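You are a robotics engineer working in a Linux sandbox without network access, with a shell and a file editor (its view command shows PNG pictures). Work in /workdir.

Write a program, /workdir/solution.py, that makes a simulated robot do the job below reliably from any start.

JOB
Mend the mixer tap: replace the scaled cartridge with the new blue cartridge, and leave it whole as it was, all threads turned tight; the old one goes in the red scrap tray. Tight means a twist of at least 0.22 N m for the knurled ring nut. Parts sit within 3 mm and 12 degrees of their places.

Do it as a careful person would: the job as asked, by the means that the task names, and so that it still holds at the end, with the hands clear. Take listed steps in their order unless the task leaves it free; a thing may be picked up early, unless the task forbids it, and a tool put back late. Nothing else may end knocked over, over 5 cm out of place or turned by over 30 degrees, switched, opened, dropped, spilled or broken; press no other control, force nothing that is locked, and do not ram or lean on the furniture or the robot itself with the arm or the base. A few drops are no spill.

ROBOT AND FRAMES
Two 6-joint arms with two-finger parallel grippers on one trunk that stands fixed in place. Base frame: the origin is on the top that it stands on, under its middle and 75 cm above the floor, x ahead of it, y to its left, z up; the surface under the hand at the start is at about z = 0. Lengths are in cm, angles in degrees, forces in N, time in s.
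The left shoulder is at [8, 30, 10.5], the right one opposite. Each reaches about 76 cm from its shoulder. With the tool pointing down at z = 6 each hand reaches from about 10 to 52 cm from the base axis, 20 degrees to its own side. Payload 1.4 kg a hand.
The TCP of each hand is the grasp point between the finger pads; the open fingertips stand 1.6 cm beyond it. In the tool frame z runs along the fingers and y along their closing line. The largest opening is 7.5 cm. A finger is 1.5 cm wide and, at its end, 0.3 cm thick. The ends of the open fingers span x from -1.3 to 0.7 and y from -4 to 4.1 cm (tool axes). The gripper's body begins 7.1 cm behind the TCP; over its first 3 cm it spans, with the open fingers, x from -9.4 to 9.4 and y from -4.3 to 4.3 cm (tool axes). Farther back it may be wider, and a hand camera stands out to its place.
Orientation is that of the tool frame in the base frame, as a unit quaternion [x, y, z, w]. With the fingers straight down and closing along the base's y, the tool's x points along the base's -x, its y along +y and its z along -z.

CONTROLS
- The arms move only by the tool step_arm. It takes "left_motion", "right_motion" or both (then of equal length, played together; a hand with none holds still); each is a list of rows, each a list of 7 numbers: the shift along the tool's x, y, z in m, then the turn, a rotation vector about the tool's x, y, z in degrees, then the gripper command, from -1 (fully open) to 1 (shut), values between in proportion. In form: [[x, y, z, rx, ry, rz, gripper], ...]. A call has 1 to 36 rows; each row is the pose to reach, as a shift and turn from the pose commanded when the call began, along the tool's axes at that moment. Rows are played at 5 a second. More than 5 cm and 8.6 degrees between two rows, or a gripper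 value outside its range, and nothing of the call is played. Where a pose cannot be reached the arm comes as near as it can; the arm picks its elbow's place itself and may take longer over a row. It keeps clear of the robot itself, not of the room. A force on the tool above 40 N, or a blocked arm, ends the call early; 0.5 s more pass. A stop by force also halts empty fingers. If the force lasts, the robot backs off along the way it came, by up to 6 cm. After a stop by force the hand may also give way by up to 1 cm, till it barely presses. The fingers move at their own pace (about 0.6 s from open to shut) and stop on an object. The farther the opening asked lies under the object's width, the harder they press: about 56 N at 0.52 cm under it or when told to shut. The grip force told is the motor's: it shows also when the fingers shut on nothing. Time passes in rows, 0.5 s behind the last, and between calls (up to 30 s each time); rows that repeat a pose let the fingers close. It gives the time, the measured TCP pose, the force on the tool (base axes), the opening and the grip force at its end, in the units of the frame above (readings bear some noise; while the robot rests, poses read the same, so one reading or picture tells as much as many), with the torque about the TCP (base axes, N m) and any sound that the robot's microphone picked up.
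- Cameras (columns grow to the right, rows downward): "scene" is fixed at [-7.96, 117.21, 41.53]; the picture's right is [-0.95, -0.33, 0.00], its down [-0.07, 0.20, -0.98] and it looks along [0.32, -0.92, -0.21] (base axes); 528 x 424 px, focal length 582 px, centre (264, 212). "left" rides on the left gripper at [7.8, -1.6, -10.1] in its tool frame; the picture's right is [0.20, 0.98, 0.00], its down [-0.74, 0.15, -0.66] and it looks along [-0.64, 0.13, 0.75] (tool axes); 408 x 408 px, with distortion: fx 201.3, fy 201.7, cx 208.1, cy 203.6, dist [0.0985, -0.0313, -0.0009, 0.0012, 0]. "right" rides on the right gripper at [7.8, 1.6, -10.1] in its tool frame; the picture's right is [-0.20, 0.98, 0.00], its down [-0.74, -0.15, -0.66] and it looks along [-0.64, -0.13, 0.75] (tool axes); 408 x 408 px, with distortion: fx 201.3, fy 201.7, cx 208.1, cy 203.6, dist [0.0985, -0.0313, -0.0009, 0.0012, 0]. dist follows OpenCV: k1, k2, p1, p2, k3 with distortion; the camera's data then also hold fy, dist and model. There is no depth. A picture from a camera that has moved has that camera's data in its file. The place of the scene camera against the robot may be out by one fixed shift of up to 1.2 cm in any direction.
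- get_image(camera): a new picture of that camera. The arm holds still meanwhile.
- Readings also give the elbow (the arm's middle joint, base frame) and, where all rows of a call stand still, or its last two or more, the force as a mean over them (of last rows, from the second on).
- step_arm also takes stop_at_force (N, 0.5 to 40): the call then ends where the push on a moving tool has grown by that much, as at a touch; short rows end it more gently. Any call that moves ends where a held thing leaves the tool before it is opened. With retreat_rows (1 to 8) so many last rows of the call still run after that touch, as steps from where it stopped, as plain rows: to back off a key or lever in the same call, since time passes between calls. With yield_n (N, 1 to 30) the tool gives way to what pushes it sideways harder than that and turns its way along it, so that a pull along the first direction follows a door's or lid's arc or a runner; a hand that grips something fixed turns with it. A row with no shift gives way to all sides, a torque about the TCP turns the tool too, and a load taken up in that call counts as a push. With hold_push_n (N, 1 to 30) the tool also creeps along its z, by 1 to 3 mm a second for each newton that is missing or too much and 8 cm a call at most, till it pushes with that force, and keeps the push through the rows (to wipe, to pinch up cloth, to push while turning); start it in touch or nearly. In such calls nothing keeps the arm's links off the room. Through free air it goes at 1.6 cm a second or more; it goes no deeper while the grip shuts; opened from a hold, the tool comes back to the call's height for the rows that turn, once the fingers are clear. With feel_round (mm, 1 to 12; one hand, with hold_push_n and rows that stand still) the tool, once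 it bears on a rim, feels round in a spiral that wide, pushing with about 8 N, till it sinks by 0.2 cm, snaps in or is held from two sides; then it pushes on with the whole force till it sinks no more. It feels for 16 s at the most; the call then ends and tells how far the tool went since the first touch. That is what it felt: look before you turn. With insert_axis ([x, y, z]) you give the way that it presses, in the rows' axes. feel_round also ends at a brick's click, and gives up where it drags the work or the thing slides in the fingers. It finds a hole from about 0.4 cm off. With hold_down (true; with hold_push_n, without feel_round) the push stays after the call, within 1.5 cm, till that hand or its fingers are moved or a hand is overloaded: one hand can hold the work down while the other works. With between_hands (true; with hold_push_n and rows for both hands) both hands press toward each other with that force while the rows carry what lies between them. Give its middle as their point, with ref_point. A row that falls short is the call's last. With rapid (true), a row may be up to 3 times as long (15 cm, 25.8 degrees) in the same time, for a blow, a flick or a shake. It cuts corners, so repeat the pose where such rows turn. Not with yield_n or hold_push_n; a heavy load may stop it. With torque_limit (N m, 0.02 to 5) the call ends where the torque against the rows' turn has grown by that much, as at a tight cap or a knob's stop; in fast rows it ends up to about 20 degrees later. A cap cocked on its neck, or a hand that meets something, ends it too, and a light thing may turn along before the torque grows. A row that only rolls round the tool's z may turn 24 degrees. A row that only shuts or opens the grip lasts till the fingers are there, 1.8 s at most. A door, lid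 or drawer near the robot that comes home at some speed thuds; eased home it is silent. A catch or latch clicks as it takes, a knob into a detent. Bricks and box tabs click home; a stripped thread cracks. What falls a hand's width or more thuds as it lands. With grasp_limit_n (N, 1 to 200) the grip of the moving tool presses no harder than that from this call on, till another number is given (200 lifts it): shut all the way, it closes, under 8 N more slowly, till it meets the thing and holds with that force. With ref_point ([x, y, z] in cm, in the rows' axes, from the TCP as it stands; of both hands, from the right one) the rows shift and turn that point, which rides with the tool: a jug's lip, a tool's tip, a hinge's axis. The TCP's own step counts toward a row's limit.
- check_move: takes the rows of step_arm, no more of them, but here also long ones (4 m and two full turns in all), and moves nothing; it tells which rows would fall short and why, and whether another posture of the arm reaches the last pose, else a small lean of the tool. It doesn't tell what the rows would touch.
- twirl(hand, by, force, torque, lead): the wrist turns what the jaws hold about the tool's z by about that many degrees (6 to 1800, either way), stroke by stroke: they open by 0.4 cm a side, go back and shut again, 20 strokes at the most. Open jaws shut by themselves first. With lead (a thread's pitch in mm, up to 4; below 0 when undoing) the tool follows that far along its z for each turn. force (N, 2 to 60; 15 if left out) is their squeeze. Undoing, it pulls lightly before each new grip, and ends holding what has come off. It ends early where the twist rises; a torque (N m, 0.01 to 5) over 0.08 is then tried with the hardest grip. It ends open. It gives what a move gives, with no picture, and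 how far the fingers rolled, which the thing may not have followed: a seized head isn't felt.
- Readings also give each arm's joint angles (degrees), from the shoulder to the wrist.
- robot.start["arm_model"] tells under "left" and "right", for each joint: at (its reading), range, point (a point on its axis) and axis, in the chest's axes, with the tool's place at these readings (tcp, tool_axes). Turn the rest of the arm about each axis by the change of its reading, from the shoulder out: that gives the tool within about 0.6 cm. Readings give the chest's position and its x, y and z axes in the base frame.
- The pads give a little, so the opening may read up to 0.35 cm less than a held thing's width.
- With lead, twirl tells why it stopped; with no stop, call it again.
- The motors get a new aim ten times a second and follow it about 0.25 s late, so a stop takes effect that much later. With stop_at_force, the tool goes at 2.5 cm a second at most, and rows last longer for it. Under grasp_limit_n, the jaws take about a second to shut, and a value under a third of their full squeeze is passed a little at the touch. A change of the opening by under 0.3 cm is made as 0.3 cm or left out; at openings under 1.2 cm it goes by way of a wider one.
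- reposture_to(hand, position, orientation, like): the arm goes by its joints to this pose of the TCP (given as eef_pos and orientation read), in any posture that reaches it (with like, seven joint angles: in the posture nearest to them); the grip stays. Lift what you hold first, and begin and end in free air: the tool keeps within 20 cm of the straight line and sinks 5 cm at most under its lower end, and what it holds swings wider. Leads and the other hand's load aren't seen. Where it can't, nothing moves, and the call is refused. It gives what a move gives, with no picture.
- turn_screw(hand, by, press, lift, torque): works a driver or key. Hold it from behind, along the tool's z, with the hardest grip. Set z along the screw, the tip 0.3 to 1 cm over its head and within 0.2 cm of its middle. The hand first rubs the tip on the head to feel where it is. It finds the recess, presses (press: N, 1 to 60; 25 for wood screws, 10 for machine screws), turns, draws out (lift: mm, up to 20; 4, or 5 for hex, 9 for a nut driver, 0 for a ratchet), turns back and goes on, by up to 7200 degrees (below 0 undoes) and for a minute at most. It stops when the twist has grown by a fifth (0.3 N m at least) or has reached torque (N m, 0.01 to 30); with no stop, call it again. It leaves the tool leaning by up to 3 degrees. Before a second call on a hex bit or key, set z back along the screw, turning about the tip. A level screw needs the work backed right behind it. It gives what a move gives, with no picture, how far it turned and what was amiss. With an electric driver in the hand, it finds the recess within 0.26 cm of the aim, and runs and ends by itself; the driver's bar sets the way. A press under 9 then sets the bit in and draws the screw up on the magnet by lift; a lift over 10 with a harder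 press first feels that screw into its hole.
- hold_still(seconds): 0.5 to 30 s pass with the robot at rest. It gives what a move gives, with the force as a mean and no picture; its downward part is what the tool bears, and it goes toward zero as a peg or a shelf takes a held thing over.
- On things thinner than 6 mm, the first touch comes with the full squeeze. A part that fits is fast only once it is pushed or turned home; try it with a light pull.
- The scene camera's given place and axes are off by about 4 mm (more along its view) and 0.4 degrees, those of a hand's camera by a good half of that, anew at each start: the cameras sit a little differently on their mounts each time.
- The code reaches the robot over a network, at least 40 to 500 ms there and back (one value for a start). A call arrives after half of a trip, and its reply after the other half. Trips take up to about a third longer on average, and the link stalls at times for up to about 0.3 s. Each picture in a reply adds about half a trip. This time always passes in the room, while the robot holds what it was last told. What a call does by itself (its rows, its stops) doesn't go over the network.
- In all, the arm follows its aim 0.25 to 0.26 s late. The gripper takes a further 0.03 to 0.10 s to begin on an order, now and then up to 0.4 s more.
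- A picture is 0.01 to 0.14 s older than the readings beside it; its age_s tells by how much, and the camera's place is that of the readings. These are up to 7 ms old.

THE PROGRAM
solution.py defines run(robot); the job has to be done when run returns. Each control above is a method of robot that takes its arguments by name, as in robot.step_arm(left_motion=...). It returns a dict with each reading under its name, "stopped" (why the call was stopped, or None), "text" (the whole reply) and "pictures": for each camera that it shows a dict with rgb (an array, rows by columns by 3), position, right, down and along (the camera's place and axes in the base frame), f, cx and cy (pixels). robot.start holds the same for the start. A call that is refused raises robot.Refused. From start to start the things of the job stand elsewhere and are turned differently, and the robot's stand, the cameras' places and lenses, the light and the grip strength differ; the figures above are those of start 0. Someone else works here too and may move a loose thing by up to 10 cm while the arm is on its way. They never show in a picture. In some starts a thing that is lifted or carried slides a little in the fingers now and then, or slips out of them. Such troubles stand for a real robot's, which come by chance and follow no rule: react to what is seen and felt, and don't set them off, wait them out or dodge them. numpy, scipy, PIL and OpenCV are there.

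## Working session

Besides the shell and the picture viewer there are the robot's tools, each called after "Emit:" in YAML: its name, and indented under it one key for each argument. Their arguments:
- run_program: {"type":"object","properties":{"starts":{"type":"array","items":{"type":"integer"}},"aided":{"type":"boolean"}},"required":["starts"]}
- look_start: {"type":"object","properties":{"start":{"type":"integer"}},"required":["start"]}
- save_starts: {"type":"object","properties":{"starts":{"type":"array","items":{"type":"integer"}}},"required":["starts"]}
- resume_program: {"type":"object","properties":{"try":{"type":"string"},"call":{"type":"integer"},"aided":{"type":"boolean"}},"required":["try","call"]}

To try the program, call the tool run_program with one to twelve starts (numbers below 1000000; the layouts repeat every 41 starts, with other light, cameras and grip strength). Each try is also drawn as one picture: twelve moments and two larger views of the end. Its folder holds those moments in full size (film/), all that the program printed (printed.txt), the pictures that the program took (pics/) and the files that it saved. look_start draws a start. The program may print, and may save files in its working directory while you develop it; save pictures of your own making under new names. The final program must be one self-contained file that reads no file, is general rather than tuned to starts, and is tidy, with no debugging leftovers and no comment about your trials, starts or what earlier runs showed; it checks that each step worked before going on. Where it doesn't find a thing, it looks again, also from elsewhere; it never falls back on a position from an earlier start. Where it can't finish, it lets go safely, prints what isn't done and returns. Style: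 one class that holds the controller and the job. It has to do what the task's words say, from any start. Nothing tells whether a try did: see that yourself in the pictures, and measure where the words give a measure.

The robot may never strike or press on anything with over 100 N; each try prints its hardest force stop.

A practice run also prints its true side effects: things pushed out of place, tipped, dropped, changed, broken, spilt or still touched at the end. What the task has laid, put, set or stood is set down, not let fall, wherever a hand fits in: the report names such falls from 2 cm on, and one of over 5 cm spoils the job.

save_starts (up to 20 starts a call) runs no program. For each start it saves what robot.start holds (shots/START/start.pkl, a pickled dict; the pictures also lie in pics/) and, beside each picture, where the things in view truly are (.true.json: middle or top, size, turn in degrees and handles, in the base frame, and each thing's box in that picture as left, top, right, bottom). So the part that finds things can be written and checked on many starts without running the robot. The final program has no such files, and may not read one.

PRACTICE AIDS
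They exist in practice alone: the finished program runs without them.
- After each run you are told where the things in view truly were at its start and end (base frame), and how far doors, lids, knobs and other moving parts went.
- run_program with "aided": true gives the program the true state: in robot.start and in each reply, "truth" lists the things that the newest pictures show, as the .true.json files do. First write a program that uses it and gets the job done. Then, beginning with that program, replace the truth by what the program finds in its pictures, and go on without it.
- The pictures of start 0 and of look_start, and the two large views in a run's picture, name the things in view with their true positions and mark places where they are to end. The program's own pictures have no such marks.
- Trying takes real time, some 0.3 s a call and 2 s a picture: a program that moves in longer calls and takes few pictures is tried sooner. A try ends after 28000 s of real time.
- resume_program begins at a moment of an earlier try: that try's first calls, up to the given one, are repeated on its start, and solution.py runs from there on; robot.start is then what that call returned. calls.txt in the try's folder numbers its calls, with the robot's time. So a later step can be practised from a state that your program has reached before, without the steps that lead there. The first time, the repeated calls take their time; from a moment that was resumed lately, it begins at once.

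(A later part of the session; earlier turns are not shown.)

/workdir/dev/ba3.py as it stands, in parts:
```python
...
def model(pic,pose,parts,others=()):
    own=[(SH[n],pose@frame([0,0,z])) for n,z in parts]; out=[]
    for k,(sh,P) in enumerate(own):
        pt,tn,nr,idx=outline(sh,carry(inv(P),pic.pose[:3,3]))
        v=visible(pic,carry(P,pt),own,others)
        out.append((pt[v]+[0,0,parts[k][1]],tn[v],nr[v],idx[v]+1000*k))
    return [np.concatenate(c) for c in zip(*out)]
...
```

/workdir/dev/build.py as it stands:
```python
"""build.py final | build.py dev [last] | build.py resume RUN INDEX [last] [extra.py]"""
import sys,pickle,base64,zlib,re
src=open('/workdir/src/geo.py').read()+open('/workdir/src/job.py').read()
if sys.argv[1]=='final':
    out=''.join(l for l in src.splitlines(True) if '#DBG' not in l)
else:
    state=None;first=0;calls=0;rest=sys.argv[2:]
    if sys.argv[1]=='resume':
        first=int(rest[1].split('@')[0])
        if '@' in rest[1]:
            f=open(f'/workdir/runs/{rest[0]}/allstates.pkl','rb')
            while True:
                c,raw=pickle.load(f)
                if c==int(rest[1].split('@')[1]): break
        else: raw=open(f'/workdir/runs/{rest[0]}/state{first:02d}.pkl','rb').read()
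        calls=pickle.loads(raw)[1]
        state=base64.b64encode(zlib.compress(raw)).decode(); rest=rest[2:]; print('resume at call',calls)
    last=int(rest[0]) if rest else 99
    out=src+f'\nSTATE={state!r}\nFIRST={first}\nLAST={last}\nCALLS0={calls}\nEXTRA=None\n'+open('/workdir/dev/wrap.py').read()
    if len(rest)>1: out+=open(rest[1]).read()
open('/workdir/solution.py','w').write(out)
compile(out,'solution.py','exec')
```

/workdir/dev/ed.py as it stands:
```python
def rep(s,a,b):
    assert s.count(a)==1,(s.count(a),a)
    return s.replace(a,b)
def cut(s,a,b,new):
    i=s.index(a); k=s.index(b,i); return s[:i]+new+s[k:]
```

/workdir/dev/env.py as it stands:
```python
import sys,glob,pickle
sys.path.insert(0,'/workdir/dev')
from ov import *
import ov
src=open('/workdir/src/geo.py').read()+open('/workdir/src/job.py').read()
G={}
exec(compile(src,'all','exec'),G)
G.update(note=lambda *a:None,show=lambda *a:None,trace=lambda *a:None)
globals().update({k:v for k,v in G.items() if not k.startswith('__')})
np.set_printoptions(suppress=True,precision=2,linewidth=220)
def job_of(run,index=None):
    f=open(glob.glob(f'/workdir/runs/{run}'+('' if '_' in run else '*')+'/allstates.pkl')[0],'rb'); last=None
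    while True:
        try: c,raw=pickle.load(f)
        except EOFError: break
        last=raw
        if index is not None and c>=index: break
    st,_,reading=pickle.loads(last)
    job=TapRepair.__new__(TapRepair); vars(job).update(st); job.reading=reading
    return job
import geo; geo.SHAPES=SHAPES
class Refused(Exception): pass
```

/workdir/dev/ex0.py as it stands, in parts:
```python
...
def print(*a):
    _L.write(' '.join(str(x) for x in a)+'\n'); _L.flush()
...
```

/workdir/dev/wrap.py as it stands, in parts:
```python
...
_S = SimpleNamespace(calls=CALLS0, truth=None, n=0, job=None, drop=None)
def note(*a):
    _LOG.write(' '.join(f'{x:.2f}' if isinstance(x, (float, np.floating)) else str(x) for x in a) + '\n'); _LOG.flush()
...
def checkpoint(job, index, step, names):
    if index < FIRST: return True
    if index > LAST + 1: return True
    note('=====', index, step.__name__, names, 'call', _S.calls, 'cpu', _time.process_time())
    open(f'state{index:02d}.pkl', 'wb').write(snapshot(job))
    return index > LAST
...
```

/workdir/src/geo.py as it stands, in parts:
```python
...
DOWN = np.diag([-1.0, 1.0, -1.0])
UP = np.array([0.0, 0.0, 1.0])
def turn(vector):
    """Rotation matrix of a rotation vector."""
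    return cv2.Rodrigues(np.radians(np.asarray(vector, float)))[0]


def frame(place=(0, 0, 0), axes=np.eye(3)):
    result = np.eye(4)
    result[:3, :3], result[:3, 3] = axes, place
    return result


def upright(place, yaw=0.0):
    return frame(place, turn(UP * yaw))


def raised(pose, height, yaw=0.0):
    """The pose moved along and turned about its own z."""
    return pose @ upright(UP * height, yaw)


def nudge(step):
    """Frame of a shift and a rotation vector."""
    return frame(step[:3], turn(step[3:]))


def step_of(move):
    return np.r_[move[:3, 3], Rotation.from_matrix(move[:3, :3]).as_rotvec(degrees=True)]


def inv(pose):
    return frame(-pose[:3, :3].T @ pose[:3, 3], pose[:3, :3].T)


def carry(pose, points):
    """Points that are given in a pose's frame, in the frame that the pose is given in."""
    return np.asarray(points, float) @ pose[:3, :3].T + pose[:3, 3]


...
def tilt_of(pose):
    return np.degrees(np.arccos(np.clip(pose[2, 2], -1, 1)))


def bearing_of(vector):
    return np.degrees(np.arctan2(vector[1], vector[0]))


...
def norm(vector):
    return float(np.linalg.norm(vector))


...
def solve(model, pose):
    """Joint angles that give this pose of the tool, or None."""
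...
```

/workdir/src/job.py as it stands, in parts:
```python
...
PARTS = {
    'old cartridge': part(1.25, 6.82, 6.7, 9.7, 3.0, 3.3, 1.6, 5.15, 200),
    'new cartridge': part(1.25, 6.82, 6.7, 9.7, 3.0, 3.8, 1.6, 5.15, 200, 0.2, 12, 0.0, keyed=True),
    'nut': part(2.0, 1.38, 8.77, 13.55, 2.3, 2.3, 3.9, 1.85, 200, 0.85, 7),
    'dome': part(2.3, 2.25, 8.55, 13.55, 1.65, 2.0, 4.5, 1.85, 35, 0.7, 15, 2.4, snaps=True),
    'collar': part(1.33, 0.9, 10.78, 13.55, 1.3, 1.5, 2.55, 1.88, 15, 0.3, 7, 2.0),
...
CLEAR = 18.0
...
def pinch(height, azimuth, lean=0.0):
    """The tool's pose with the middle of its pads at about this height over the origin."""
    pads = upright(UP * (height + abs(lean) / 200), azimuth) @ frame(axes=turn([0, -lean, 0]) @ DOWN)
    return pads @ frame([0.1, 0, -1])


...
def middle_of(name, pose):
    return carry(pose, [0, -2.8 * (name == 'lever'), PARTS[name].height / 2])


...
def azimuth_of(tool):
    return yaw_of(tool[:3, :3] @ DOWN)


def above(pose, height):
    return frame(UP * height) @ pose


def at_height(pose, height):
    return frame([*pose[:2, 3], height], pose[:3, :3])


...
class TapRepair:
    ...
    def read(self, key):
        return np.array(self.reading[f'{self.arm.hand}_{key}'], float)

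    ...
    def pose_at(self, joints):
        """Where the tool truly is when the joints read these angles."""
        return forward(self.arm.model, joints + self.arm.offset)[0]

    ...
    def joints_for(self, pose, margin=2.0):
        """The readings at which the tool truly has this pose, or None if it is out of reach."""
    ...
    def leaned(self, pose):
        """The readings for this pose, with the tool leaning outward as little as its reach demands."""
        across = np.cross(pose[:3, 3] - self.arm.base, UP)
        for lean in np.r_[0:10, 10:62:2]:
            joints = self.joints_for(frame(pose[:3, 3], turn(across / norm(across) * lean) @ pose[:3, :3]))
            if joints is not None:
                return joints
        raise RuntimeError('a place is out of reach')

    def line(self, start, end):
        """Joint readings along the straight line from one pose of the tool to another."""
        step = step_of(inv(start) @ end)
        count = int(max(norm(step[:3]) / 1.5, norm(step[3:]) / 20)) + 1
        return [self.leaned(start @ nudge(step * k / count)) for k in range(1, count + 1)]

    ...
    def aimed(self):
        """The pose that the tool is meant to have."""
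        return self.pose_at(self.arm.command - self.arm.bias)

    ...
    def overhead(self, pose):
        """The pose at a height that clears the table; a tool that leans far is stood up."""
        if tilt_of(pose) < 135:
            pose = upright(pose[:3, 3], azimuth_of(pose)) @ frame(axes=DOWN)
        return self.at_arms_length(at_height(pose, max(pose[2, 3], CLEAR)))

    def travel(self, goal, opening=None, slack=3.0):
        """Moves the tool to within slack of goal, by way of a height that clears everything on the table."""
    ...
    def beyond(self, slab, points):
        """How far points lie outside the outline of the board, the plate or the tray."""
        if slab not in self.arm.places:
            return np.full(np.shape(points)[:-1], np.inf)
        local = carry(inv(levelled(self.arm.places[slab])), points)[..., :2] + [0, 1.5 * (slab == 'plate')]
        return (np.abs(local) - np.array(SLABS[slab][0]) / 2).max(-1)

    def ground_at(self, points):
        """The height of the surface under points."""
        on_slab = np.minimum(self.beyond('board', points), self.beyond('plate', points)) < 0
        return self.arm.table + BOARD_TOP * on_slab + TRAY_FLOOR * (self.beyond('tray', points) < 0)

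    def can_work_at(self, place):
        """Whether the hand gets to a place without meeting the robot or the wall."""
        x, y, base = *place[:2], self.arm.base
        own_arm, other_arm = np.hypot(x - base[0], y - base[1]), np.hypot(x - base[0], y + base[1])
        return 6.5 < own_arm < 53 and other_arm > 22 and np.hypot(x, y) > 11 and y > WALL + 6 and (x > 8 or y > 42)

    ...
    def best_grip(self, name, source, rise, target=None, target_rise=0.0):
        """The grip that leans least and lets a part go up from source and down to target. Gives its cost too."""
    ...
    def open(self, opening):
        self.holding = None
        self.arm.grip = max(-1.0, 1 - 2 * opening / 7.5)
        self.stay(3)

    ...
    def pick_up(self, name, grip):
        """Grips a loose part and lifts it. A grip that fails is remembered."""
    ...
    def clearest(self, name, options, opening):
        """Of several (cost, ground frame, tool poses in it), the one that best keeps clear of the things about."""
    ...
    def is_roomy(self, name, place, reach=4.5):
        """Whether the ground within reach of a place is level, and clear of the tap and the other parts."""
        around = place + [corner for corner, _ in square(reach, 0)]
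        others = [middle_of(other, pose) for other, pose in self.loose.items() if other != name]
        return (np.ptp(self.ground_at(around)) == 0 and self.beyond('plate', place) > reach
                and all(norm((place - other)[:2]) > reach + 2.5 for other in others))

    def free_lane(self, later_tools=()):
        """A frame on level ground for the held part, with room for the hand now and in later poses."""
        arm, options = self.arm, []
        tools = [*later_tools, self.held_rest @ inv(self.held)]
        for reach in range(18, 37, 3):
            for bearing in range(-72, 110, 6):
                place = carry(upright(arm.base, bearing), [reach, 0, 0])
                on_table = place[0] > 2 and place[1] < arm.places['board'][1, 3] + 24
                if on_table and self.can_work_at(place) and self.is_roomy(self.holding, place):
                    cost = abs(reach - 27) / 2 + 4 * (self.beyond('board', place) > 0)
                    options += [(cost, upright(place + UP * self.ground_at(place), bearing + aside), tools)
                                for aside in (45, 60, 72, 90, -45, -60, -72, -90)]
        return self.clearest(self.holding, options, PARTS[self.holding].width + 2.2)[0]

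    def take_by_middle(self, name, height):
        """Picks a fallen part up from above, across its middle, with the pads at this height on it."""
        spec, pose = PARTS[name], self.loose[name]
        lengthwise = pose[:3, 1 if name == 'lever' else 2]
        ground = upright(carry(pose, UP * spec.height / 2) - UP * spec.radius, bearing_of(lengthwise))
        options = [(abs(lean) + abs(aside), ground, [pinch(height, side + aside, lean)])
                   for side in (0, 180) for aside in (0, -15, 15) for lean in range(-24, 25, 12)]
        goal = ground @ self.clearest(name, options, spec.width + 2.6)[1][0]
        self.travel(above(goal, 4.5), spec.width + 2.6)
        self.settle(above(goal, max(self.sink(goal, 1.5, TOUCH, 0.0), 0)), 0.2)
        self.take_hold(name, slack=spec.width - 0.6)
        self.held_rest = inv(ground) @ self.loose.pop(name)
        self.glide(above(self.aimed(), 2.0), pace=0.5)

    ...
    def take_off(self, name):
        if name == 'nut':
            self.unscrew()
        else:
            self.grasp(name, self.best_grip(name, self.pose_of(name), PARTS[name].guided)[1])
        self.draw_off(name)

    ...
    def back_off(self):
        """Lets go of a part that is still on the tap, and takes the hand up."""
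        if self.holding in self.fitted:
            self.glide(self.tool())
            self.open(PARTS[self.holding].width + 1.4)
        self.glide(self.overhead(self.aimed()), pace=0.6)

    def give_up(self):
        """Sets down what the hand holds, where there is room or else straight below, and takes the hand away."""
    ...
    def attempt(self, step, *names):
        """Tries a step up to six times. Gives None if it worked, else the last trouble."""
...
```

```bash
cd /workdir && grep -n -B22 -m1 "out of reach" runs/038_start268/log.txt | cut -c1-220; echo; grep -n -B14 -m1 "out of reach" runs/038_start257/log.txt | cut -c1-220; echo; grep -n -B22 -m1 "back_off" runs/038_start257/log.txt | cut -c1-220
```

```text
256-    #89 t219.2 n2 l [29.21 43.34  4.79] err [ 0.04 -0.06 -0.03] [-0.1 -0.2  0. ] F [-2.2, -0.7, 0.9] T [-0.05, 0.09, -0.03] w 2.38 59.20  
257-  sink 0.30 0.27 [ 0.04 -0.06]
258-    #90 t220.3 n2 l [29.21 43.34  4.49] err [-0.01  0.01 -0.04] [-0.1 -0.1  0.3] F [-0.8, -0.1, 1.8] T [-0.07, 0.12, -0.02] w 2.38 59.50  
259-  sink -0.00 -0.04 [-0.01  0.01]
260-    #91 t221.4 n2 l [29.21 43.34  4.19] err [0.09 0.09 0.11] [ 0.1 -0.6  0.2] F [-0.3, -0.6, 3.0] T [0.0, 0.07, 0.02] w 2.38 59.10  
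261-  sink -0.30 -0.19 [0.09 0.09]
262-    #92 t222.5 n2 l [29.21 43.34  3.89] err [0.23 0.19 0.38] [ 0.3 -1.  -0.1] F [-0.8, -0.5, 4.0] T [-0.04, 0.1, 0.0] w 2.38 59.10  
263-  sink -0.60 -0.22 [0.23 0.19]
264-    #93 t223.7 n2 l [29.21 43.34  3.59] err [0.4  0.29 0.65] [ 0.7 -1.7 -0. ] F [-2.0, -0.9, 5.2] T [-0.02, 0.13, 0.01] w 2.38 58.70  
265-  sink -0.90 -0.25 [0.4  0.29]
266-    #94 t224.8 n2 l [29.21 43.34  3.29] err [0.53 0.33 0.89] [ 1.  -2.2 -0.2] F [-0.6, -0.9, 5.2] T [0.0, 0.05, 0.05] w 2.38 59.10  
267-  sink -1.20 -0.31 [0.53 0.33]
268-    #95 t225.9 n2 l [29.21 43.34  2.99] err [0.76 0.44 1.14] [ 1.3 -3.  -0.5] F [-2.0, -0.9, 6.7] T [0.0, 0.07, 0.0] w 2.38 58.90  
269-  sink -1.50 -0.36 [0.76 0.44]
270-    #96 t227.1 n2 l [29.21 43.34  2.69] err [0.87 0.52 1.39] [ 1.5 -3.4 -0.5] F [-1.7, -1.4, 5.9] T [0.02, 0.02, -0.03] w 2.38 58.80  
271-  sink -1.80 -0.41 [0.87 0.52]
272-    #97 t228.2 n2 l [29.21 43.34  2.39] err [0.96 0.58 1.61] [ 1.8 -4.  -0.6] F [-1.9, -1.6, 8.0] T [0.06, 0.0, 0.0] w 2.38 58.80  
273-  sink -2.10 -0.49 [0.96 0.58]
274-    #98 t229.4 n2 l [29.21 43.34  2.09] err [1.03 0.57 1.79] [ 2.1 -4.4 -0.7] F [-1.9, -0.3, 7.5] T [0.04, 0.03, 0.01] w 2.38 59.30  
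275-  sink -2.40 -0.61 [1.03 0.57]
276-    #99 t230.5 n2 l [29.21 43.34  1.79] err [1.15 0.59 1.96] [ 2.3 -4.9 -0.7] F [-2.3, -0.9, 7.8] T [0.02, 0.04, 0.04] w 2.38 59.10  
277-  sink -2.70 -0.74 [1.15 0.59]
278:TROUBLE a place is out of reach ['remove', 'put_by', 'lean_over', 'touch_down', 'sink', 'glide', 'line', 'leaned']

300-    #93 t226.4 n2 l [29.14 43.29  4.11] err [0.36 0.22 0.59] [ 0.5 -1.6 -0.2] F [-1.4, -1.4, 3.6] T [0.0, 0.11, 0.02] w 2.39 53.10  
301-  sink -0.60 -0.01 [0.36 0.22]
302-    #94 t227.4 n2 l [29.14 43.29  3.81] err [0.5  0.22 0.84] [ 0.7 -2.1 -0.2] F [-2.8, -0.6, 5.4] T [-0.01, 0.12, -0.02] w 2.39 52.90  
303-  sink -0.90 -0.06 [0.5  0.22]
304-    #95 t228.4 n2 l [29.14 43.29  3.51] err [0.65 0.32 1.09] [ 1.2 -2.9 -0.4] F [-1.7, -0.3, 6.0] T [-0.01, 0.13, 0.0] w 2.39 53.50  
305-  sink -1.20 -0.11 [0.65 0.32]
306-    #96 t229.3 n2 l [29.14 43.29  3.21] err [0.85 0.46 1.32] [ 1.5 -3.5 -0.5] F [-1.2, -1.1, 7.8] T [0.02, 0.06, 0.0] w 2.39 53.00  
307-  sink -1.50 -0.18 [0.85 0.46]
308-    #97 t230.3 n2 l [29.14 43.29  2.91] err [0.96 0.59 1.56] [ 1.9 -4.1 -0.6] F [-2.3, -0.9, 7.2] T [0.02, 0.1, 0.06] w 2.39 53.30  
309-  sink -1.80 -0.24 [0.96 0.59]
310-    #98 t231.3 n2 l [29.14 43.29  2.61] err [1.15 0.61 1.78] [ 2.4 -4.9 -0.8] F [-2.7, -1.0, 8.2] T [0.04, 0.07, 0.05] w 2.39 52.80  
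311-  sink -2.10 -0.32 [1.15 0.61]
312-    #99 t232.3 n2 l [29.14 43.29  2.31] err [1.25 0.66 2.04] [ 2.7 -5.2 -0.9] F [-2.7, 0.0, 8.0] T [0.05, 0.03, 0.03] w 2.39 52.90  
313-  sink -2.40 -0.36 [1.25 0.66]
314:TROUBLE a place is out of reach ['remove', 'put_by', 'lean_over', 'touch_down', 'sink', 'glide', 'line', 'leaned']

1537-    #473 t1093.6 n7 l [15.69 27.68  5.73] err [ 0.57 -0.73  2.06] [-1.  -0.1 -1.1] F [1.3, -1.9, 2.4] T [-0.07, 0.06, 0.08] w 5.90 0.00  ["left hand out of reach, approached as far as the arm can: row 1 (row 1: the 
1538-    #474 t1094.4 n7 l [15.69 27.68  5.73] err [ 0.57 -0.73  2.06] [-1.  -0.1 -1.1] F [1.6, -1.7, 0.5] T [-0.06, 0.01, 0.06] w 5.90 0.00  ["left hand out of reach, approached as far as the arm can: row 1 (row 1: the 
1539-    #475 t1095.2 n7 l [15.69 27.68  5.73] err [ 0.57 -0.73  2.06] [-1.  -0.1 -1.1] F [1.5, -0.9, 1.9] T [-0.05, 0.05, 0.05] w 5.90 0.00  ["left hand out of reach, approached as far as the arm can: row 1 (row 1: the 
1540-    #476 t1096.0 n2 l [15.69 27.68  7.49] err [ 0.57 -0.73  0.3 ] [-1.  -0.1 -1.1] F [0.7, -0.9, 1.3] T [-0.09, 0.07, 0.08] w 5.90 0.10  ["left hand out of reach, approached as far as the arm can: row 1 (row 1: the 
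1541-  sink 3.86 4.16 [ 0.57 -0.73]
1542-    #477 t1096.8 n3 l [15.69 27.68  7.19] err [ 0.57 -0.73  0.6 ] [-1.  -0.1 -1.1] F [2.0, -1.3, 1.7] T [-0.06, 0.06, 0.03] w 5.90 0.00  ["left hand out of reach, approached as far as the arm can: row 1 (row 1: the 
1543-  sink 3.56 4.16 [ 0.57 -0.73]
1544-    #478 t1097.6 n2 l [15.69 27.68  6.89] err [ 0.57 -0.73  0.9 ] [-1.  -0.1 -1.1] F [2.1, -1.5, 1.2] T [-0.04, 0.06, 0.06] w 5.90 0.10  ["left hand out of reach, approached as far as the arm can: row 1 (row 1: the 
1545-  sink 3.26 4.16 [ 0.57 -0.73]
1546-    #479 t1098.4 n3 l [15.69 27.68  6.59] err [ 0.57 -0.73  1.2 ] [-1.  -0.1 -1.1] F [2.0, -0.5, 1.6] T [-0.08, 0.06, 0.05] w 5.90 0.00  ["left hand out of reach, approached as far as the arm can: row 1 (row 1: the 
1547-  sink 2.96 4.16 [ 0.57 -0.73]
1548-    #480 t1099.2 n3 l [15.69 27.68  6.29] err [ 0.57 -0.73  1.5 ] [-1.  -0.1 -1.1] F [1.3, -1.2, 1.3] T [-0.11, 0.07, 0.08] w 5.90 0.10  ["left hand out of reach, approached as far as the arm can: row 1 (row 1: the 
1549-  sink 2.66 4.16 [ 0.57 -0.73]
1550-    #481 t1100.0 n3 l [15.69 27.68  5.99] err [ 0.57 -0.73  1.8 ] [-1.  -0.1 -1.1] F [1.0, -1.9, 1.5] T [-0.04, 0.05, 0.08] w 5.90 0.00  ["left hand out of reach, approached as far as the arm can: row 1 (row 1: the 
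1551-  sink 2.36 4.16 [ 0.57 -0.73]
1552-    #482 t1100.8 n3 l [15.69 27.68  5.69] err [ 0.57 -0.73  2.1 ] [-1.  -0.1 -1.1] F [1.6, -1.6, 0.7] T [-0.08, 0.03, 0.09] w 5.90 0.10  ["left hand out of reach, approached as far as the arm can: row 1 (row 1: the 
1553-  sink 2.06 4.16 [ 0.57 -0.73]
1554-    #483 t1101.6 n3 l [15.69 27.68  5.39] err [ 0.57 -0.73  2.4 ] [-1.  -0.1 -1.1] F [2.1, -1.4, 1.3] T [-0.02, 0.04, 0.05] w 5.90 0.10  ["left hand out of reach, approached as far as the arm can: row 1 (row 1: the 
1555-  sink 1.76 4.16 [ 0.57 -0.73]
1556-    #484 t1102.4 n3 l [15.69 27.68  5.09] err [ 0.57 -0.73  2.7 ] [-1.  -0.1 -1.1] F [2.1, -0.9, 1.4] T [-0.07, 0.02, 0.09] w 5.90 0.10  ["left hand out of reach, approached as far as the arm can: row 1 (row 1: the 
1557-  sink 1.46 4.16 [ 0.57 -0.73]
1558-TROUBLE something is in the way of the fingers at the lever ['remove', 'put_by', 'gather', 'pick_up', 'grasp', 'come_to']
1559:TROUBLE a place is out of reach ['back_off', 'glide', 'line', 'leaned']
```

```bash
cd /workdir && grep -nE "truth.*(new|blue)|TROUBLE|clearest|DROP" runs/038_start260/log.txt | cut -c1-260; grep -n "#473" runs/038_start257/log.txt | cut -c130-900
```

```text
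4:      truth mixer.tap [21.3, -0.6, 4.9] y-103 t0; blue.cart [37.0, 19.5, 4.5] y-92 t0; dome.cove [23.0, -1.0, 9.6] y-103 t0; mixer.leve [20.3, -0.3, 13.2] y-103 t0; parts.boar [30.4, 25.7, 0.6] y-92 t0; scrap.tray [33.8, -27.9, 1.1] y-99 t0; tap.leaf [56.8, 
107:clearest -6.82 [32.98 33.64  1.43] -82.92 [ 0.01 -0.01  1.82  2.82 -2.23 90.54]
108:DROP lever [26.96, 26.16, 19.65]
109:    #50 t118.7 n17 l [32.98 33.63  5.84] err [-7.18 -6.71 14.03] [  0.1  -0.4 -16. ] F [0.3, 0.0, 0.3] T [0.0, 0.01, -0.01] w 0.00 43.50 DROPPED 
110:TROUBLE the lever slipped out of the fingers ['remove', 'put_by', 'set_down', 'travel', 'play', 'lose_hold']
225:clearest 2.83 [29.74 15.81  0.88] 97.47 [  0.1  -0.    2.9   0.    0.  180. ]
260:clearest 5.19 [32.99 30.02  1.43] 90.00 [   0.09    0.      2.71    0.05   -0.17 -179.88]
372:clearest 3.66 [32.87 30.3   1.3 ] -178.96 [  0.04  -0.09   2.6    0.     0.   114.  ]
409:clearest 12.40 [27.92 20.26  1.43] -84.00 [ 0.51  0.    2.65  0.   36.    0.  ]
441:      truth blue.cart [36.8, 19.6, 4.6] y-92 t14
462:      truth blue.cart [38.0, 11.3, 1.1] y-94 t90; mixer.leve [31.6, 19.9, 2.3] y-85 t180
602:clearest 1.62 [27.79 19.79  1.41] 179.98 [  0.1  -0.    3.6   0.    0.  180. ]
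637:clearest 5.25 [32.84 27.2   1.43] -96.00 [  0.22  -3.2    3.06   0.2  -75.94 162.65]
664:TROUBLE a place is out of reach ['remove', 'put_by', 'lean_over', 'touch_down', 'sink', 'glide', 'line', 'leaned']
666:clearest 23.05 [32.69 49.42  0.33] -36.00 [ 0.51  0.    1.9   0.   36.    0.  ]
782:TROUBLE the lever has moved ['remove', 'put_by', 'turn_up', 'sight']
849:clearest 4.14 [32.22 49.78  0.34] -34.79 [-0.1  0.   3.6  0.   0.   0. ]
884:clearest 0.61 [32.99 30.02  1.43] -45.00 [-0.09 -3.19  3.04 50.1  -0.03 -0.16]
w 5.90 0.00  ["left hand out of reach, approached as far as the arm can: row 1 (row 1: the arm would meet the robot's body; short by 0.6 cm and 0.0 degrees)"]
```

```bash
cd /workdir && cp src/job.py dev/job_v12.py && cat > /tmp/e.py <<'EOF'
import sys; sys.path.insert(0,'/workdir/dev')
from ed import *
s=open('/workdir/src/job.py').read()
s=rep(s,'''with the tool leaning outward as little as its reach demands."""''','''with the tool leaning outward, or else inward, as its reach demands."""''')
s=rep(s,"np.r_[0:10, 10:62:2]","np.r_[0:10, 10:62:2, -2:-62:-2]")
s=cut(s,"        arm, options = self.arm, []\n        tools = [*later_tools","    def take_by_middle",'''        arm, name, options = self.arm, self.holding, []
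        tools = [*later_tools, self.held_rest @ inv(self.held)]
        for reach, bearing in product(range(18, 37, 3), range(-72, 110, 6)):
            place = carry(upright(arm.base, bearing), [reach, 0, 0])
            on_table = place[0] > 2 and place[1] < arm.places['board'][1, 3] + 24
            if on_table and self.can_work_at(place) and self.is_roomy(name, place):
                cost = abs(reach - 27) / 2 + 4 * (self.beyond('board', place) > 0)
                for aside in (45, 60, 72, -45, -60, -72):
                    lane = upright(place + UP * self.ground_at(place), bearing + aside)
                    cramped = not self.is_roomy(name, middle_of(name, lane @ self.held_rest))
                    options.append((cost + 150 * cramped, lane, tools))
        return self.clearest(name, options, PARTS[name].width + 2.2)[0]

''')
s=cut(s,"        ground = upright(carry(pose, UP * spec.height / 2) - UP * spec.radius","        self.travel(above(goal, 4.5), spec.width + 2.6)",'''        under = carry(pose, UP * spec.height / 2) - UP * spec.radius
        options = [(abs(lean) + abs(aside), upright(under, bearing_of(way * lengthwise)), [pinch(height, aside, lean)])
                   for way in (1, -1) for aside in (0, -15, 15) for lean in range(-24, 25, 12)]
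        ground, (tool,) = self.clearest(name, options, spec.width + 2.6)
        goal = ground @ tool
''')
open('/workdir/src/job.py','w').write(s)
EOF
python3 /tmp/e.py && cat > /tmp/t.py <<'EOF'
import sys; sys.path.insert(0,'/workdir/dev')
from env import *
import time
job=job_of('038_start257',484)
print(job.aimed()[:3,3], tilt_of(job.aimed()))
t=time.time()
for j in job.line(job.aimed(), job.overhead(job.aimed())): print(j, job.pose_at(j)[:3,3], tilt_of(job.pose_at(j)))
print(time.time()-t)
print(job.arm.model.range)
EOF
OMP_NUM_THREADS=1 python3 /tmp/t.py
```

```text
[16.26 26.95  7.79] 155.56898568507094Traceback (most recent call last):
  File "/tmp/t.py", line 7, in <module>
    for j in job.line(job.aimed(), job.overhead(job.aimed())): print(j, job.pose_at(j)[:3,3], tilt_of(job.pose_at(j)))
             ~~~~~~~~^^^^^^^^^^^^^^^^^^^^^^^^^^^^^^^^^^^^^^^^
  File "all", line 673, in line
  File "all", line 667, in leaned
RuntimeError: a place is out of reach
```

```bash
cd /workdir && cat > /tmp/t.py <<'EOF'
import sys; sys.path.insert(0,'/workdir/dev')
from env import *
import time
job=job_of('038_start257',484)
print(job.arm.model.range.T, job.arm.command, job.arm.offset)
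a=job.aimed(); e=job.overhead(a)
st=step_of(inv(a)@e)
for k in range(9):
    p=a@nudge(st*k/8); print(p[:3,3], solve(job.arm.model,p), job.joints_for(p))
EOF
OMP_NUM_THREADS=1 python3 /tmp/t.py
```

```text
[[-148.  -88.    2.  -88.    2. -118.]
 [ 173.  118.  175.   88.  178.  118.]] [-23.26 -14.9  138.35  75.    74.25  37.17] [ 0.    0.   -1.32  2.29  0.62 -0.72]
[16.26 26.95  7.79] [-23.25 -14.9  137.03  77.29  74.87  36.45] [-23.26 -14.9  138.35  75.    74.25  37.17]
[16.66 26.83  9.07] [-22.37 -15.15 134.15  80.18  74.57  37.31] [-22.37 -15.15 135.48  77.89  73.96  38.03]
[17.05 26.71 10.34] [-21.52 -15.2  131.18  82.98  74.3   38.14] [-21.53 -15.2  132.51  80.69  73.68  38.86]
[17.44 26.6  11.62] [-20.7  -15.07 128.12  85.7   74.03  38.95] [-20.71 -15.08 129.44  83.41  73.42  39.67]
[17.83 26.48 12.89] [-19.91 -14.79 124.96  88.35  73.78  39.73] None
[18.22 26.36 14.17] [-19.15 -14.35 121.71  90.95  73.54  40.48] None
[18.62 26.25 15.45] [-18.42 -13.76 118.35  93.52  73.31  41.2 ] None
[19.01 26.13 16.72] [-17.71 -13.04 114.89  96.06  73.09  41.91] None
[19.4  26.02 18.  ] [-17.03 -12.19 111.31  98.58  72.88  42.59] None
```

```bash
cd /workdir && cat >> /tmp/t.py <<'EOF'
for k in range(1,9):
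    p=a@nudge(st*k/8)
    try: print(k, job.leaned(p))
    except Exception as ex:
        print(k, ex)
        across = np.cross(p[:3, 3] - job.arm.base, UP)
        for lean in (0,5,10,15,20,30): 
            q=frame(p[:3, 3], turn(across / norm(across) * lean) @ p[:3, :3]); print(lean, solve(job.arm.model,q))
print(job.arm.base)
EOF
OMP_NUM_THREADS=1 python3 /tmp/t.py
```

```text
[[-148.  -88.    2.  -88.    2. -118.]
 [ 173.  118.  175.   88.  178.  118.]] [-23.26 -14.9  138.35  75.    74.25  37.17] [ 0.    0.   -1.32  2.29  0.62 -0.72]
[16.26 26.95  7.79] [-23.25 -14.9  137.03  77.29  74.87  36.45] [-23.26 -14.9  138.35  75.    74.25  37.17]
[16.66 26.83  9.07] [-22.37 -15.15 134.15  80.18  74.57  37.31] [-22.37 -15.15 135.48  77.89  73.96  38.03]
[17.05 26.71 10.34] [-21.52 -15.2  131.18  82.98  74.3   38.14] [-21.53 -15.2  132.51  80.69  73.68  38.86]
[17.44 26.6  11.62] [-20.7  -15.07 128.12  85.7   74.03  38.95] [-20.71 -15.08 129.44  83.41  73.42  39.67]
[17.83 26.48 12.89] [-19.91 -14.79 124.96  88.35  73.78  39.73] None
[18.22 26.36 14.17] [-19.15 -14.35 121.71  90.95  73.54  40.48] None
[18.62 26.25 15.45] [-18.42 -13.76 118.35  93.52  73.31  41.2 ] None
[19.01 26.13 16.72] [-17.71 -13.04 114.89  96.06  73.09  41.91] None
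[19.4  26.02 18.  ] [-17.03 -12.19 111.31  98.58  72.88  42.59] None
1 [-22.37 -15.15 135.48  77.89  73.96  38.03]
2 [-21.53 -15.2  132.51  80.69  73.68  38.86]
3 [-20.71 -15.08 129.44  83.41  73.42  39.67]
4 [-20.36 -15.41 126.6   85.75  72.74  39.81]
5 [-23.4  -19.72 125.97  85.85  68.75  35.33]
6 [-27.46 -23.93 125.77  85.75  63.6   29.77]
7 [-32.75 -27.78 126.13  85.76  57.    22.8 ]
8 a place is out of reach
0 [-17.03 -12.19 111.31  98.58  72.88  42.59]
5 [-19.05 -15.12 112.95  96.65  70.71  39.72]
10 [-21.3  -17.96 114.68  94.83  68.31  36.66]
15 [-23.8  -20.69 116.48  93.15  65.65  33.38]
20 [-26.56 -23.28 118.36  91.67  62.73  29.85]
30 [-32.85 -27.81 122.23  89.49  56.11  21.81]
[ 5.98 30.    0.  ]
```

```bash
cd /workdir && cat > /tmp/e.py <<'EOF'
import sys; sys.path.insert(0,'/workdir/dev')
from ed import *
s=open('/workdir/src/job.py').read()
s=rep(s,'''with the tool leaning outward, or else inward, as its reach demands."""''','''with the tool leaning outward as little as its reach demands."""''')
s=rep(s,"np.r_[0:10, 10:62:2, -2:-62:-2]","np.r_[0:10, 10:62:2]")
open('/workdir/src/job.py','w').write(s)
EOF
python3 /tmp/e.py; cat > /tmp/t.py <<'EOF'
import sys; sys.path.insert(0,'/workdir/dev')
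from env import *
import time, types
job=job_of('038_start257',484)
def mk(R,N):
    def overhead(self,pose):
        if tilt_of(pose) < 135 or norm((pose[:3, 3] - self.arm.base)[:2]) < N:
            pose = upright(pose[:3, 3], azimuth_of(pose)) @ frame(axes=DOWN)
        pose=at_height(pose, max(pose[2, 3], CLEAR))
        outward = (pose[:3, 3] - self.arm.base) * [1, 1, 0]
        return frame(outward * max(R / norm(outward) - 1, 0)) @ pose
    return overhead
for R,N in ((14,0),(14,18),(16,0),(17,0),(16,18)):
    rng=np.random.default_rng(0); n=bad=0; rs=[]
    while n<250:
        job.arm.offset=rng.normal(0,[.7,.7,1,2.5,2.5,2.5])
        r=rng.uniform(7,22); b=rng.uniform(-70,70)
        p=upright(job.arm.base,b)@upright([r,0,rng.uniform(0,6)])@pinch(1,rng.uniform(-110,110),rng.uniform(-40,40))
        if job.joints_for(p) is None: continue
        n+=1
        try: job.line(p,mk(R,N)(job,p))
        except RuntimeError: bad+=1; rs.append(round(r))
    print(R,N,bad,sorted(rs))
EOF
OMP_NUM_THREADS=1 python3 /tmp/t.py
```

```text
14 0 25 [7, 8, 9, 9, 10, 10, 10, 11, 11, 11, 11, 12, 13, 13, 13, 14, 14, 14, 15, 15, 15, 15, 16, 16, 17]
14 18 3 [7, 7, 8]
16 0 15 [9, 9, 10, 10, 10, 12, 13, 14, 14, 15, 15, 15, 16, 16, 17]
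17 0 8 [10, 10, 12, 13, 14, 15, 16, 17]
16 18 0 []
```

```bash
cd /workdir && cat > /tmp/e.py <<'EOF'
import sys; sys.path.insert(0,'/workdir/dev')
from ed import *
s=open('/workdir/src/job.py').read()
s=rep(s,'''a tool that leans far is stood up."""
        if tilt_of(pose) < 135:''','''a tool that leans far or is near the base is stood up."""
        if tilt_of(pose) < 135 or norm(pose[:2, 3] - self.arm.base[:2]) < 17.5:''')
open('/workdir/src/job.py','w').write(s)
EOF
python3 /tmp/e.py; cat > dev/x5.py <<'EOF'

def EXTRA(job):
    rng = np.random.default_rng(int(abs(job.reading['left_eef_pos'][2]) * 1000 + abs(job.reading['right_eef_pos'][0]) * 77700) + 1)
    out = [job.attempt(job.look_round)]
    job.take_off('lever'); _S.drop = int(rng.integers(3, 20))
    for k in range(3):
        checkpoint(job, k + 1, job.remove, ['lever']); c = _S.calls
        r = job.attempt(job.remove, 'lever'); out.append((r, _S.calls - c))
        if r: job.give_up(); break
        if k == 2: break
        seat = raised(job.arm.places['plate'], 12)
        try:
            job.pick_up('lever', job.best_grip('lever', job.loose['lever'], 3.5, seat, 2.3)[1])
            job.travel(raised(job.arm.places['plate'], 15.5) @ inv(job.held)); _S.drop = int(rng.integers(3, 16))
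        except RuntimeError as e:
            note('TROUBLE natural', e); job.back_off()
    print(out)
EOF
awk 'length>120 && !/#DBG/' src/*.py; python3 dev/build.py dev 99 dev/x5.py
```

```text
(no output)
```

Emit:
run_program:
  starts: [257,260,263,264,268,269,271,287,288,289,290,291]
  aided: true

```text
start 257: the program ran to its end; ended at 1150 s after 523 calls; force stops 0; side effects: mx lever was dropped, not set down; picture: runs/039_start257/film.png
truly, at the start (base frame, cm): mixer tap middle [34.1, 18.5, 4.9], turned -62.0 degrees; blue cartridge middle [35.4, 37.7, 4.5], turned -87.0 degrees; red collar ring middle [35.6, 19.3, 11.2], turned -62.0 degrees; dome cover middle [35.6, 19.3, 9.6], turned -62.0 degrees; mixer lever middle [33.1, 18.0, 13.2], turned -62.0 degrees; red scrap tray top [28.2, -10.2, 0.4], turned -60.0 degrees; spare parts board middle [28.2, 43.3, 0.6], turned -87.0 degrees; mixer tap leaflet middle [58.1, 15.4, 13.3], turned -88.0 degrees; red scrap tray middle [28.2, -10.2, 1.1], turned -60.0 degrees
truly, at the end (base frame, cm): mixer tap middle [34.1, 18.5, 4.9], turned -62.0 degrees; blue cartridge middle [35.4, 37.7, 4.5], turned -87.0 degrees; mixer lever middle [26.4, 42.2, 2.3], turned -118.0 degrees; red scrap tray top [28.2, -10.2, 0.4], turned -60.0 degrees; spare parts board middle [28.2, 43.3, 0.6], turned -87.0 degrees; mixer tap leaflet middle [58.1, 15.4, 13.3], turned -88.0 degrees
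[None, (None, 191), (None, 102), (None, 145)]

start 260: the program ran to its end; ended at 1305 s after 402 calls; force stops 0; side effects: mx lever was dropped, not set down; picture: runs/039_start260/film.png
truly, at the start (base frame, cm): mixer tap middle [21.3, -0.6, 4.9], turned -103.0 degrees; blue cartridge middle [37.0, 19.5, 4.5], turned -92.0 degrees; dome cover middle [23.0, -1.0, 9.6], turned -103.0 degrees; mixer lever middle [20.3, -0.3, 13.2], turned -103.0 degrees; red scrap tray top [33.8, -27.9, 0.4], turned -99.0 degrees; red scrap tray middle [33.8, -27.9, 1.1], turned -99.0 degrees; spare parts board middle [30.4, 25.7, 0.6], turned -92.0 degrees; mixer tap leaflet middle [56.8, -15.7, 13.3], turned -93.0 degrees
truly, at the end (base frame, cm): mixer tap middle [21.3, -0.6, 4.9], turned -103.0 degrees; blue cartridge middle [39.7, -5.5, 1.1], turned 127.0 degrees; red collar ring middle [23.0, -1.0, 11.2], turned -103.0 degrees; dome cover middle [23.0, -1.0, 9.6], turned -103.0 degrees; mixer lever middle [31.4, 33.8, 2.3], turned -104.0 degrees; scaled cartridge middle [22.8, -0.9, 10.1], turned -103.0 degrees; red scrap tray top [33.8, -27.9, 0.4], turned -99.0 degrees; spare parts board middle [30.4, 25.7, 0.6], turned -92.0 degrees
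[None, (None, 15), (None, 250), (None, 50)]

start 263: the program ran to its end; ended at 3020 s after 782 calls; force stops 0; side effects: none; picture: runs/039_start263/film.png
truly, at the start (base frame, cm): mixer tap middle [23.8, 5.8, 4.9], turned -61.0 degrees; blue cartridge middle [35.8, 28.7, 4.5], turned -90.0 degrees; dome cover middle [25.3, 6.7, 9.6], turned -61.0 degrees; mixer lever middle [22.8, 5.3, 13.2], turned -61.0 degrees; red scrap tray top [27.8, -21.7, 0.4], turned -80.0 degrees; spare parts board middle [28.9, 34.6, 0.6], turned -90.0 degrees; mixer tap leaflet middle [54.9, 19.5, 13.3], turned -93.0 degrees; red scrap tray middle [27.8, -21.7, 1.1], turned -80.0 degrees
truly, at the end (base frame, cm): mixer tap middle [23.8, 5.8, 4.9], turned -61.0 degrees; blue cartridge middle [36.0, 29.8, 4.5], turned -64.0 degrees; red collar ring middle [25.3, 6.6, 11.2], turned -61.0 degrees; dome cover middle [25.3, 6.7, 9.6], turned -61.0 degrees; mixer lever middle [27.9, 18.8, 1.2], turned -58.0 degrees; scaled cartridge middle [25.1, 6.6, 10.1], turned -61.0 degrees; red scrap tray top [27.8, -21.7, 0.4], turned -80.0 degrees; spare parts board middle [28.9, 34.6, 0.6], turned -90.0 degrees; mixer tap leaflet middle [54.9, 19.5, 13.3], turned -93.0 degrees
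[None, (None, 197), (LookupError('the lever was not found'), 519)]

start 264: the program ran to its end; ended at 421 s after 113 calls; force stops 5, the hardest at 80 N; side effects: none; picture: runs/039_start264/film.png
truly, at the start (base frame, cm): mixer tap middle [28.2, 5.5, 4.9], turned -65.0 degrees; blue cartridge middle [36.3, 23.9, 4.5], turned -93.0 degrees; dome cover middle [29.7, 6.3, 9.6], turned -65.0 degrees; mixer lever middle [27.2, 5.1, 13.2], turned -65.0 degrees; red scrap tray top [37.8, -16.8, 0.4], turned -75.0 degrees; spare parts board middle [29.8, 30.3, 0.6], turned -93.0 degrees; red scrap tray middle [37.8, -16.8, 1.1], turned -75.0 degrees; mixer tap leaflet middle [58.3, 16.3, 13.3], turned -94.0 degrees
truly, at the end (base frame, cm): mixer tap middle [28.2, 5.5, 4.9], turned -65.0 degrees; blue cartridge middle [36.3, 23.9, 4.5], turned -93.0 degrees; red collar ring middle [29.7, 6.2, 11.2], turned -60.0 degrees; dome cover middle [29.7, 6.3, 9.6], turned -65.0 degrees; mixer lever middle [31.0, 12.0, 2.7], turned -54.0 degrees; scaled cartridge middle [29.6, 6.2, 10.1], turned -65.0 degrees; red scrap tray top [37.8, -16.8, 0.4], turned -75.0 degrees; spare parts board middle [29.8, 30.3, 0.6], turned -93.0 degrees
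[None, (RuntimeError('the arm was stopped on its way'), 62)]

start 268: the program ran to its end; ended at 1743 s after 589 calls; force stops 0; side effects: mx lever was dropped, not set down; picture: runs/039_start268/film.png
truly, at the start (base frame, cm): mixer tap middle [19.9, 13.8, 4.9], turned -69.0 degrees; blue cartridge middle [35.7, 35.3, 4.5], turned -93.0 degrees; dome cover middle [21.5, 14.4, 9.6], turned -69.0 degrees; mixer lever middle [18.9, 13.4, 13.2], turned -69.0 degrees; red scrap tray top [32.4, -13.2, 0.4], turned -104.0 degrees; spare parts board middle [29.2, 41.6, 0.6], turned -93.0 degrees; red scrap tray middle [32.4, -13.2, 1.1], turned -104.0 degrees; mixer tap leaflet middle [57.5, 11.6, 13.3], turned -85.0 degrees
truly, at the end (base frame, cm): mixer tap middle [19.9, 13.8, 4.9], turned -69.0 degrees; red collar ring middle [21.5, 14.5, 11.2], turned -65.0 degrees; dome cover middle [21.5, 14.4, 9.6], turned -69.0 degrees; mixer lever middle [18.3, 48.4, 2.3], turned -60.0 degrees; scaled cartridge middle [21.3, 14.4, 10.1], turned -69.0 degrees; red scrap tray top [32.4, -13.2, 0.4], turned -104.0 degrees; spare parts board middle [29.2, 41.6, 0.6], turned -93.0 degrees
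[None, (None, 50), (None, 361), (None, 88)]

start 269: the program ran to its end; ended at 805 s after 279 calls; force stops 0; side effects: mx lever was dropped, not set down; picture: runs/039_start269/film.png
truly, at the start (base frame, cm): mixer tap middle [25.3, 5.5, 4.9], turned -97.0 degrees; blue cartridge middle [38.6, 27.3, 4.5], turned -78.0 degrees; dome cover middle [27.0, 5.3, 9.6], turned -97.0 degrees; mixer lever middle [24.2, 5.6, 13.2], turned -97.0 degrees; red scrap tray top [26.7, -16.3, 0.4], turned -56.0 degrees; spare parts board middle [30.6, 31.7, 0.6], turned -78.0 degrees; red scrap tray middle [26.7, -16.3, 1.1], turned -56.0 degrees; mixer tap leaflet middle [58.1, 0.6, 13.3], turned -94.0 degrees
truly, at the end (base frame, cm): mixer tap middle [25.3, 5.5, 4.9], turned -97.0 degrees; blue cartridge middle [38.5, 27.3, 4.5], turned -78.0 degrees; red collar ring middle [27.0, 5.3, 11.2], turned -98.0 degrees; dome cover middle [27.0, 5.3, 9.6], turned -97.0 degrees; mixer lever middle [33.3, 37.5, 2.3], turned 23.0 degrees; scaled cartridge middle [26.8, 5.3, 10.1], turned -97.0 degrees; red scrap tray top [26.7, -16.3, 0.4], turned -56.0 degrees; spare parts board middle [30.6, 31.8, 0.6], turned -78.0 degrees
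[None, (None, 54), (None, 46), (None, 93)]

start 271: the program ran to its end; ended at 1036 s after 455 calls; force stops 0; side effects: mx lever was dropped, not set down; picture: runs/039_start271/film.png
truly, at the start (base frame, cm): mixer tap middle [25.8, 6.4, 4.9], turned -64.0 degrees; blue cartridge middle [39.7, 29.1, 4.5], turned -77.0 degrees; dome cover middle [27.3, 7.1, 9.6], turned -64.0 degrees; mixer lever middle [24.8, 5.9, 13.2], turned -64.0 degrees; red scrap tray top [30.0, -20.2, 0.4], turned -124.0 degrees; spare parts board middle [31.7, 33.3, 0.6], turned -77.0 degrees; red scrap tray middle [30.0, -20.2, 1.1], turned -124.0 degrees; mixer tap leaflet middle [57.5, 7.5, 13.3], turned -90.0 degrees
truly, at the end (base frame, cm): mixer tap middle [25.8, 6.4, 4.9], turned -64.0 degrees; blue cartridge middle [39.7, 29.1, 4.5], turned -77.0 degrees; red collar ring middle [27.3, 7.1, 11.2], turned -64.0 degrees; dome cover middle [27.3, 7.1, 9.6], turned -64.0 degrees; mixer lever middle [27.2, 26.1, 2.3], turned -58.0 degrees; scaled cartridge middle [27.2, 7.0, 10.1], turned -64.0 degrees; red scrap tray top [30.0, -20.2, 0.4], turned -124.0 degrees; spare parts board middle [31.7, 33.3, 0.6], turned -77.0 degrees; mixer tap leaflet middle [57.5, 7.5, 13.3], turned -90.0 degrees
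[None, (None, 296), (None, 61), (None, 13)]

start 287: the program ran to its end; ended at 1205 s after 520 calls; force stops 0; side effects: mx lever was dropped, not set down; picture: runs/039_start287/film.png
truly, at the start (base frame, cm): mixer tap middle [30.4, 15.0, 4.9], turned -64.0 degrees; blue cartridge middle [36.5, 39.3, 4.5], turned -102.0 degrees; dome cover middle [32.0, 15.8, 9.6], turned -64.0 degrees; mixer lever middle [29.5, 14.6, 13.2], turned -64.0 degrees; mixer tap leaflet middle [56.8, 15.6, 13.3], turned -91.0 degrees; spare parts board middle [31.1, 46.5, 0.6], turned -102.0 degrees; red scrap tray middle [30.2, -8.5, 1.1], turned -78.0 degrees
truly, at the end (base frame, cm): mixer tap middle [30.4, 15.0, 4.9], turned -64.0 degrees; blue cartridge middle [36.5, 39.2, 4.5], turned -102.0 degrees; dome cover middle [32.0, 15.8, 9.6], turned -64.0 degrees; mixer lever middle [21.1, 53.0, 2.3], turned -115.0 degrees; red scrap tray top [30.2, -8.5, 0.4], turned -78.0 degrees; spare parts board middle [31.1, 46.5, 0.6], turned -102.0 degrees
[None, (None, 13), (None, 244), (None, 178)]

start 288: the program ran to its end; ended at 970 s after 416 calls; force stops 0; side effects: none; picture: runs/039_start288/film.png
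truly, at the start (base frame, cm): mixer tap middle [34.0, 13.6, 4.9], turned -105.0 degrees; blue cartridge middle [38.0, 39.3, 4.5], turned -73.0 degrees; dome cover middle [35.6, 13.1, 9.6], turned -105.0 degrees; mixer lever middle [32.9, 13.8, 13.2], turned -105.0 degrees; red scrap tray top [34.8, -11.0, 0.4], turned -108.0 degrees; mixer tap leaflet middle [56.9, 21.1, 13.3], turned -91.0 degrees; spare parts board middle [29.7, 43.0, 0.6], turned -73.0 degrees; red scrap tray middle [34.8, -11.0, 1.1], turned -108.0 degrees
truly, at the end (base frame, cm): mixer tap middle [34.0, 13.6, 4.9], turned -105.0 degrees; blue cartridge middle [38.0, 39.3, 4.5], turned -73.0 degrees; red collar ring middle [35.6, 13.1, 11.2], turned -105.0 degrees; dome cover middle [35.6, 13.1, 9.6], turned -105.0 degrees; mixer lever middle [25.1, 47.6, 2.3], turned -18.0 degrees; scaled cartridge middle [35.4, 13.2, 10.1], turned -105.0 degrees; red scrap tray top [34.8, -11.0, 0.4], turned -108.0 degrees; spare parts board middle [29.7, 43.0, 0.6], turned -73.0 degrees; mixer tap leaflet middle [56.9, 21.1, 13.3], turned -91.0 degrees
[None, (None, 140), (None, 135), (None, 52)]

start 289: the program ran to its end; ended at 1169 s after 531 calls; force stops 0; side effects: mx lever was dropped, not set down; picture: runs/039_start289/film.png
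truly, at the start (base frame, cm): mixer tap middle [29.8, 12.5, 4.9], turned -119.0 degrees; blue cartridge middle [39.8, 33.9, 4.5], turned -95.0 degrees; dome cover middle [31.3, 11.7, 9.6], turned -119.0 degrees; mixer lever middle [28.9, 13.0, 13.2], turned -119.0 degrees; red scrap tray top [30.5, -10.2, 0.4], turned -92.0 degrees; spare parts board middle [33.5, 40.4, 0.6], turned -95.0 degrees; red scrap tray middle [30.5, -10.2, 1.1], turned -92.0 degrees; mixer tap leaflet middle [55.1, 4.5, 13.3], turned -93.0 degrees
truly, at the end (base frame, cm): mixer tap middle [29.8, 12.5, 4.9], turned -119.0 degrees; blue cartridge middle [39.8, 33.9, 4.5], turned -95.0 degrees; red collar ring middle [31.3, 11.7, 11.2], turned -119.0 degrees; dome cover middle [31.3, 11.7, 9.6], turned -119.0 degrees; mixer lever middle [23.3, 50.1, 2.3], turned -121.0 degrees; scaled cartridge middle [31.2, 11.7, 10.1], turned -119.0 degrees; red scrap tray top [30.5, -10.2, 0.4], turned -92.0 degrees; spare parts board middle [33.5, 40.4, 0.6], turned -95.0 degrees
[None, (None, 182), (None, 174), (None, 93)]

start 290: the program ran to its end; ended at 905 s after 373 calls; force stops 0; side effects: mx lever was dropped, not set down; picture: runs/039_start290/film.png
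truly, at the start (base frame, cm): mixer tap middle [20.4, -0.6, 4.9], turned -106.0 degrees; blue cartridge middle [35.7, 18.8, 4.5], turned -104.0 degrees; dome cover middle [22.0, -1.0, 9.6], turned -106.0 degrees; mixer lever middle [19.3, -0.3, 13.2], turned -106.0 degrees; red scrap tray top [32.9, -31.7, 0.4], turned -121.0 degrees; red scrap tray middle [32.9, -31.7, 1.1], turned -121.0 degrees; spare parts board middle [30.5, 26.3, 0.6], turned -104.0 degrees; mixer tap leaflet middle [57.5, -2.3, 13.3], turned -95.0 degrees
truly, at the end (base frame, cm): mixer tap middle [20.4, -0.6, 4.9], turned -106.0 degrees; red collar ring middle [22.0, -1.0, 11.2], turned -106.0 degrees; dome cover middle [22.0, -1.0, 9.6], turned -106.0 degrees; mixer lever middle [28.9, 28.1, 2.3], turned -127.0 degrees; scaled cartridge middle [21.8, -1.0, 10.1], turned -106.0 degrees; red scrap tray top [32.9, -31.7, 0.4], turned -121.0 degrees; spare parts board middle [30.5, 26.3, 0.6], turned -104.0 degrees; mixer tap leaflet middle [57.5, -2.3, 13.3], turned -95.0 degrees
[None, (None, 13), (None, 81), (None, 190)]

start 291: the program ran to its end; ended at 1489 s after 545 calls; force stops 0; side effects: none; picture: runs/039_start291/film.png
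truly, at the start (base frame, cm): mixer tap middle [23.9, 8.8, 4.9], turned -73.0 degrees; blue cartridge middle [35.6, 27.9, 4.5], turned -101.0 degrees; dome cover middle [25.5, 9.3, 9.6], turned -73.0 degrees; mixer lever middle [22.8, 8.5, 13.2], turned -73.0 degrees; red scrap tray top [28.5, -15.2, 0.4], turned -127.0 degrees; spare parts board middle [30.0, 35.1, 0.6], turned -101.0 degrees; red scrap tray middle [28.5, -15.2, 1.1], turned -127.0 degrees; mixer tap leaflet middle [56.8, 2.4, 13.3], turned -92.0 degrees
truly, at the end (base frame, cm): mixer tap middle [23.8, 8.8, 4.9], turned -73.0 degrees; blue cartridge middle [35.6, 27.9, 4.5], turned -101.0 degrees; red collar ring middle [25.5, 9.2, 11.2], turned -77.0 degrees; dome cover middle [25.5, 9.3, 9.6], turned -73.0 degrees; mixer lever middle [24.1, 37.8, 2.3], turned 160.0 degrees; scaled cartridge middle [25.3, 9.2, 10.1], turned -73.0 degrees; red scrap tray top [28.5, -15.2, 0.4], turned -127.0 degrees; spare parts board middle [30.0, 35.1, 0.6], turned -101.0 degrees
[None, (None, 311), (RuntimeError('the lever slipped out of the fingers'), 159)]
```

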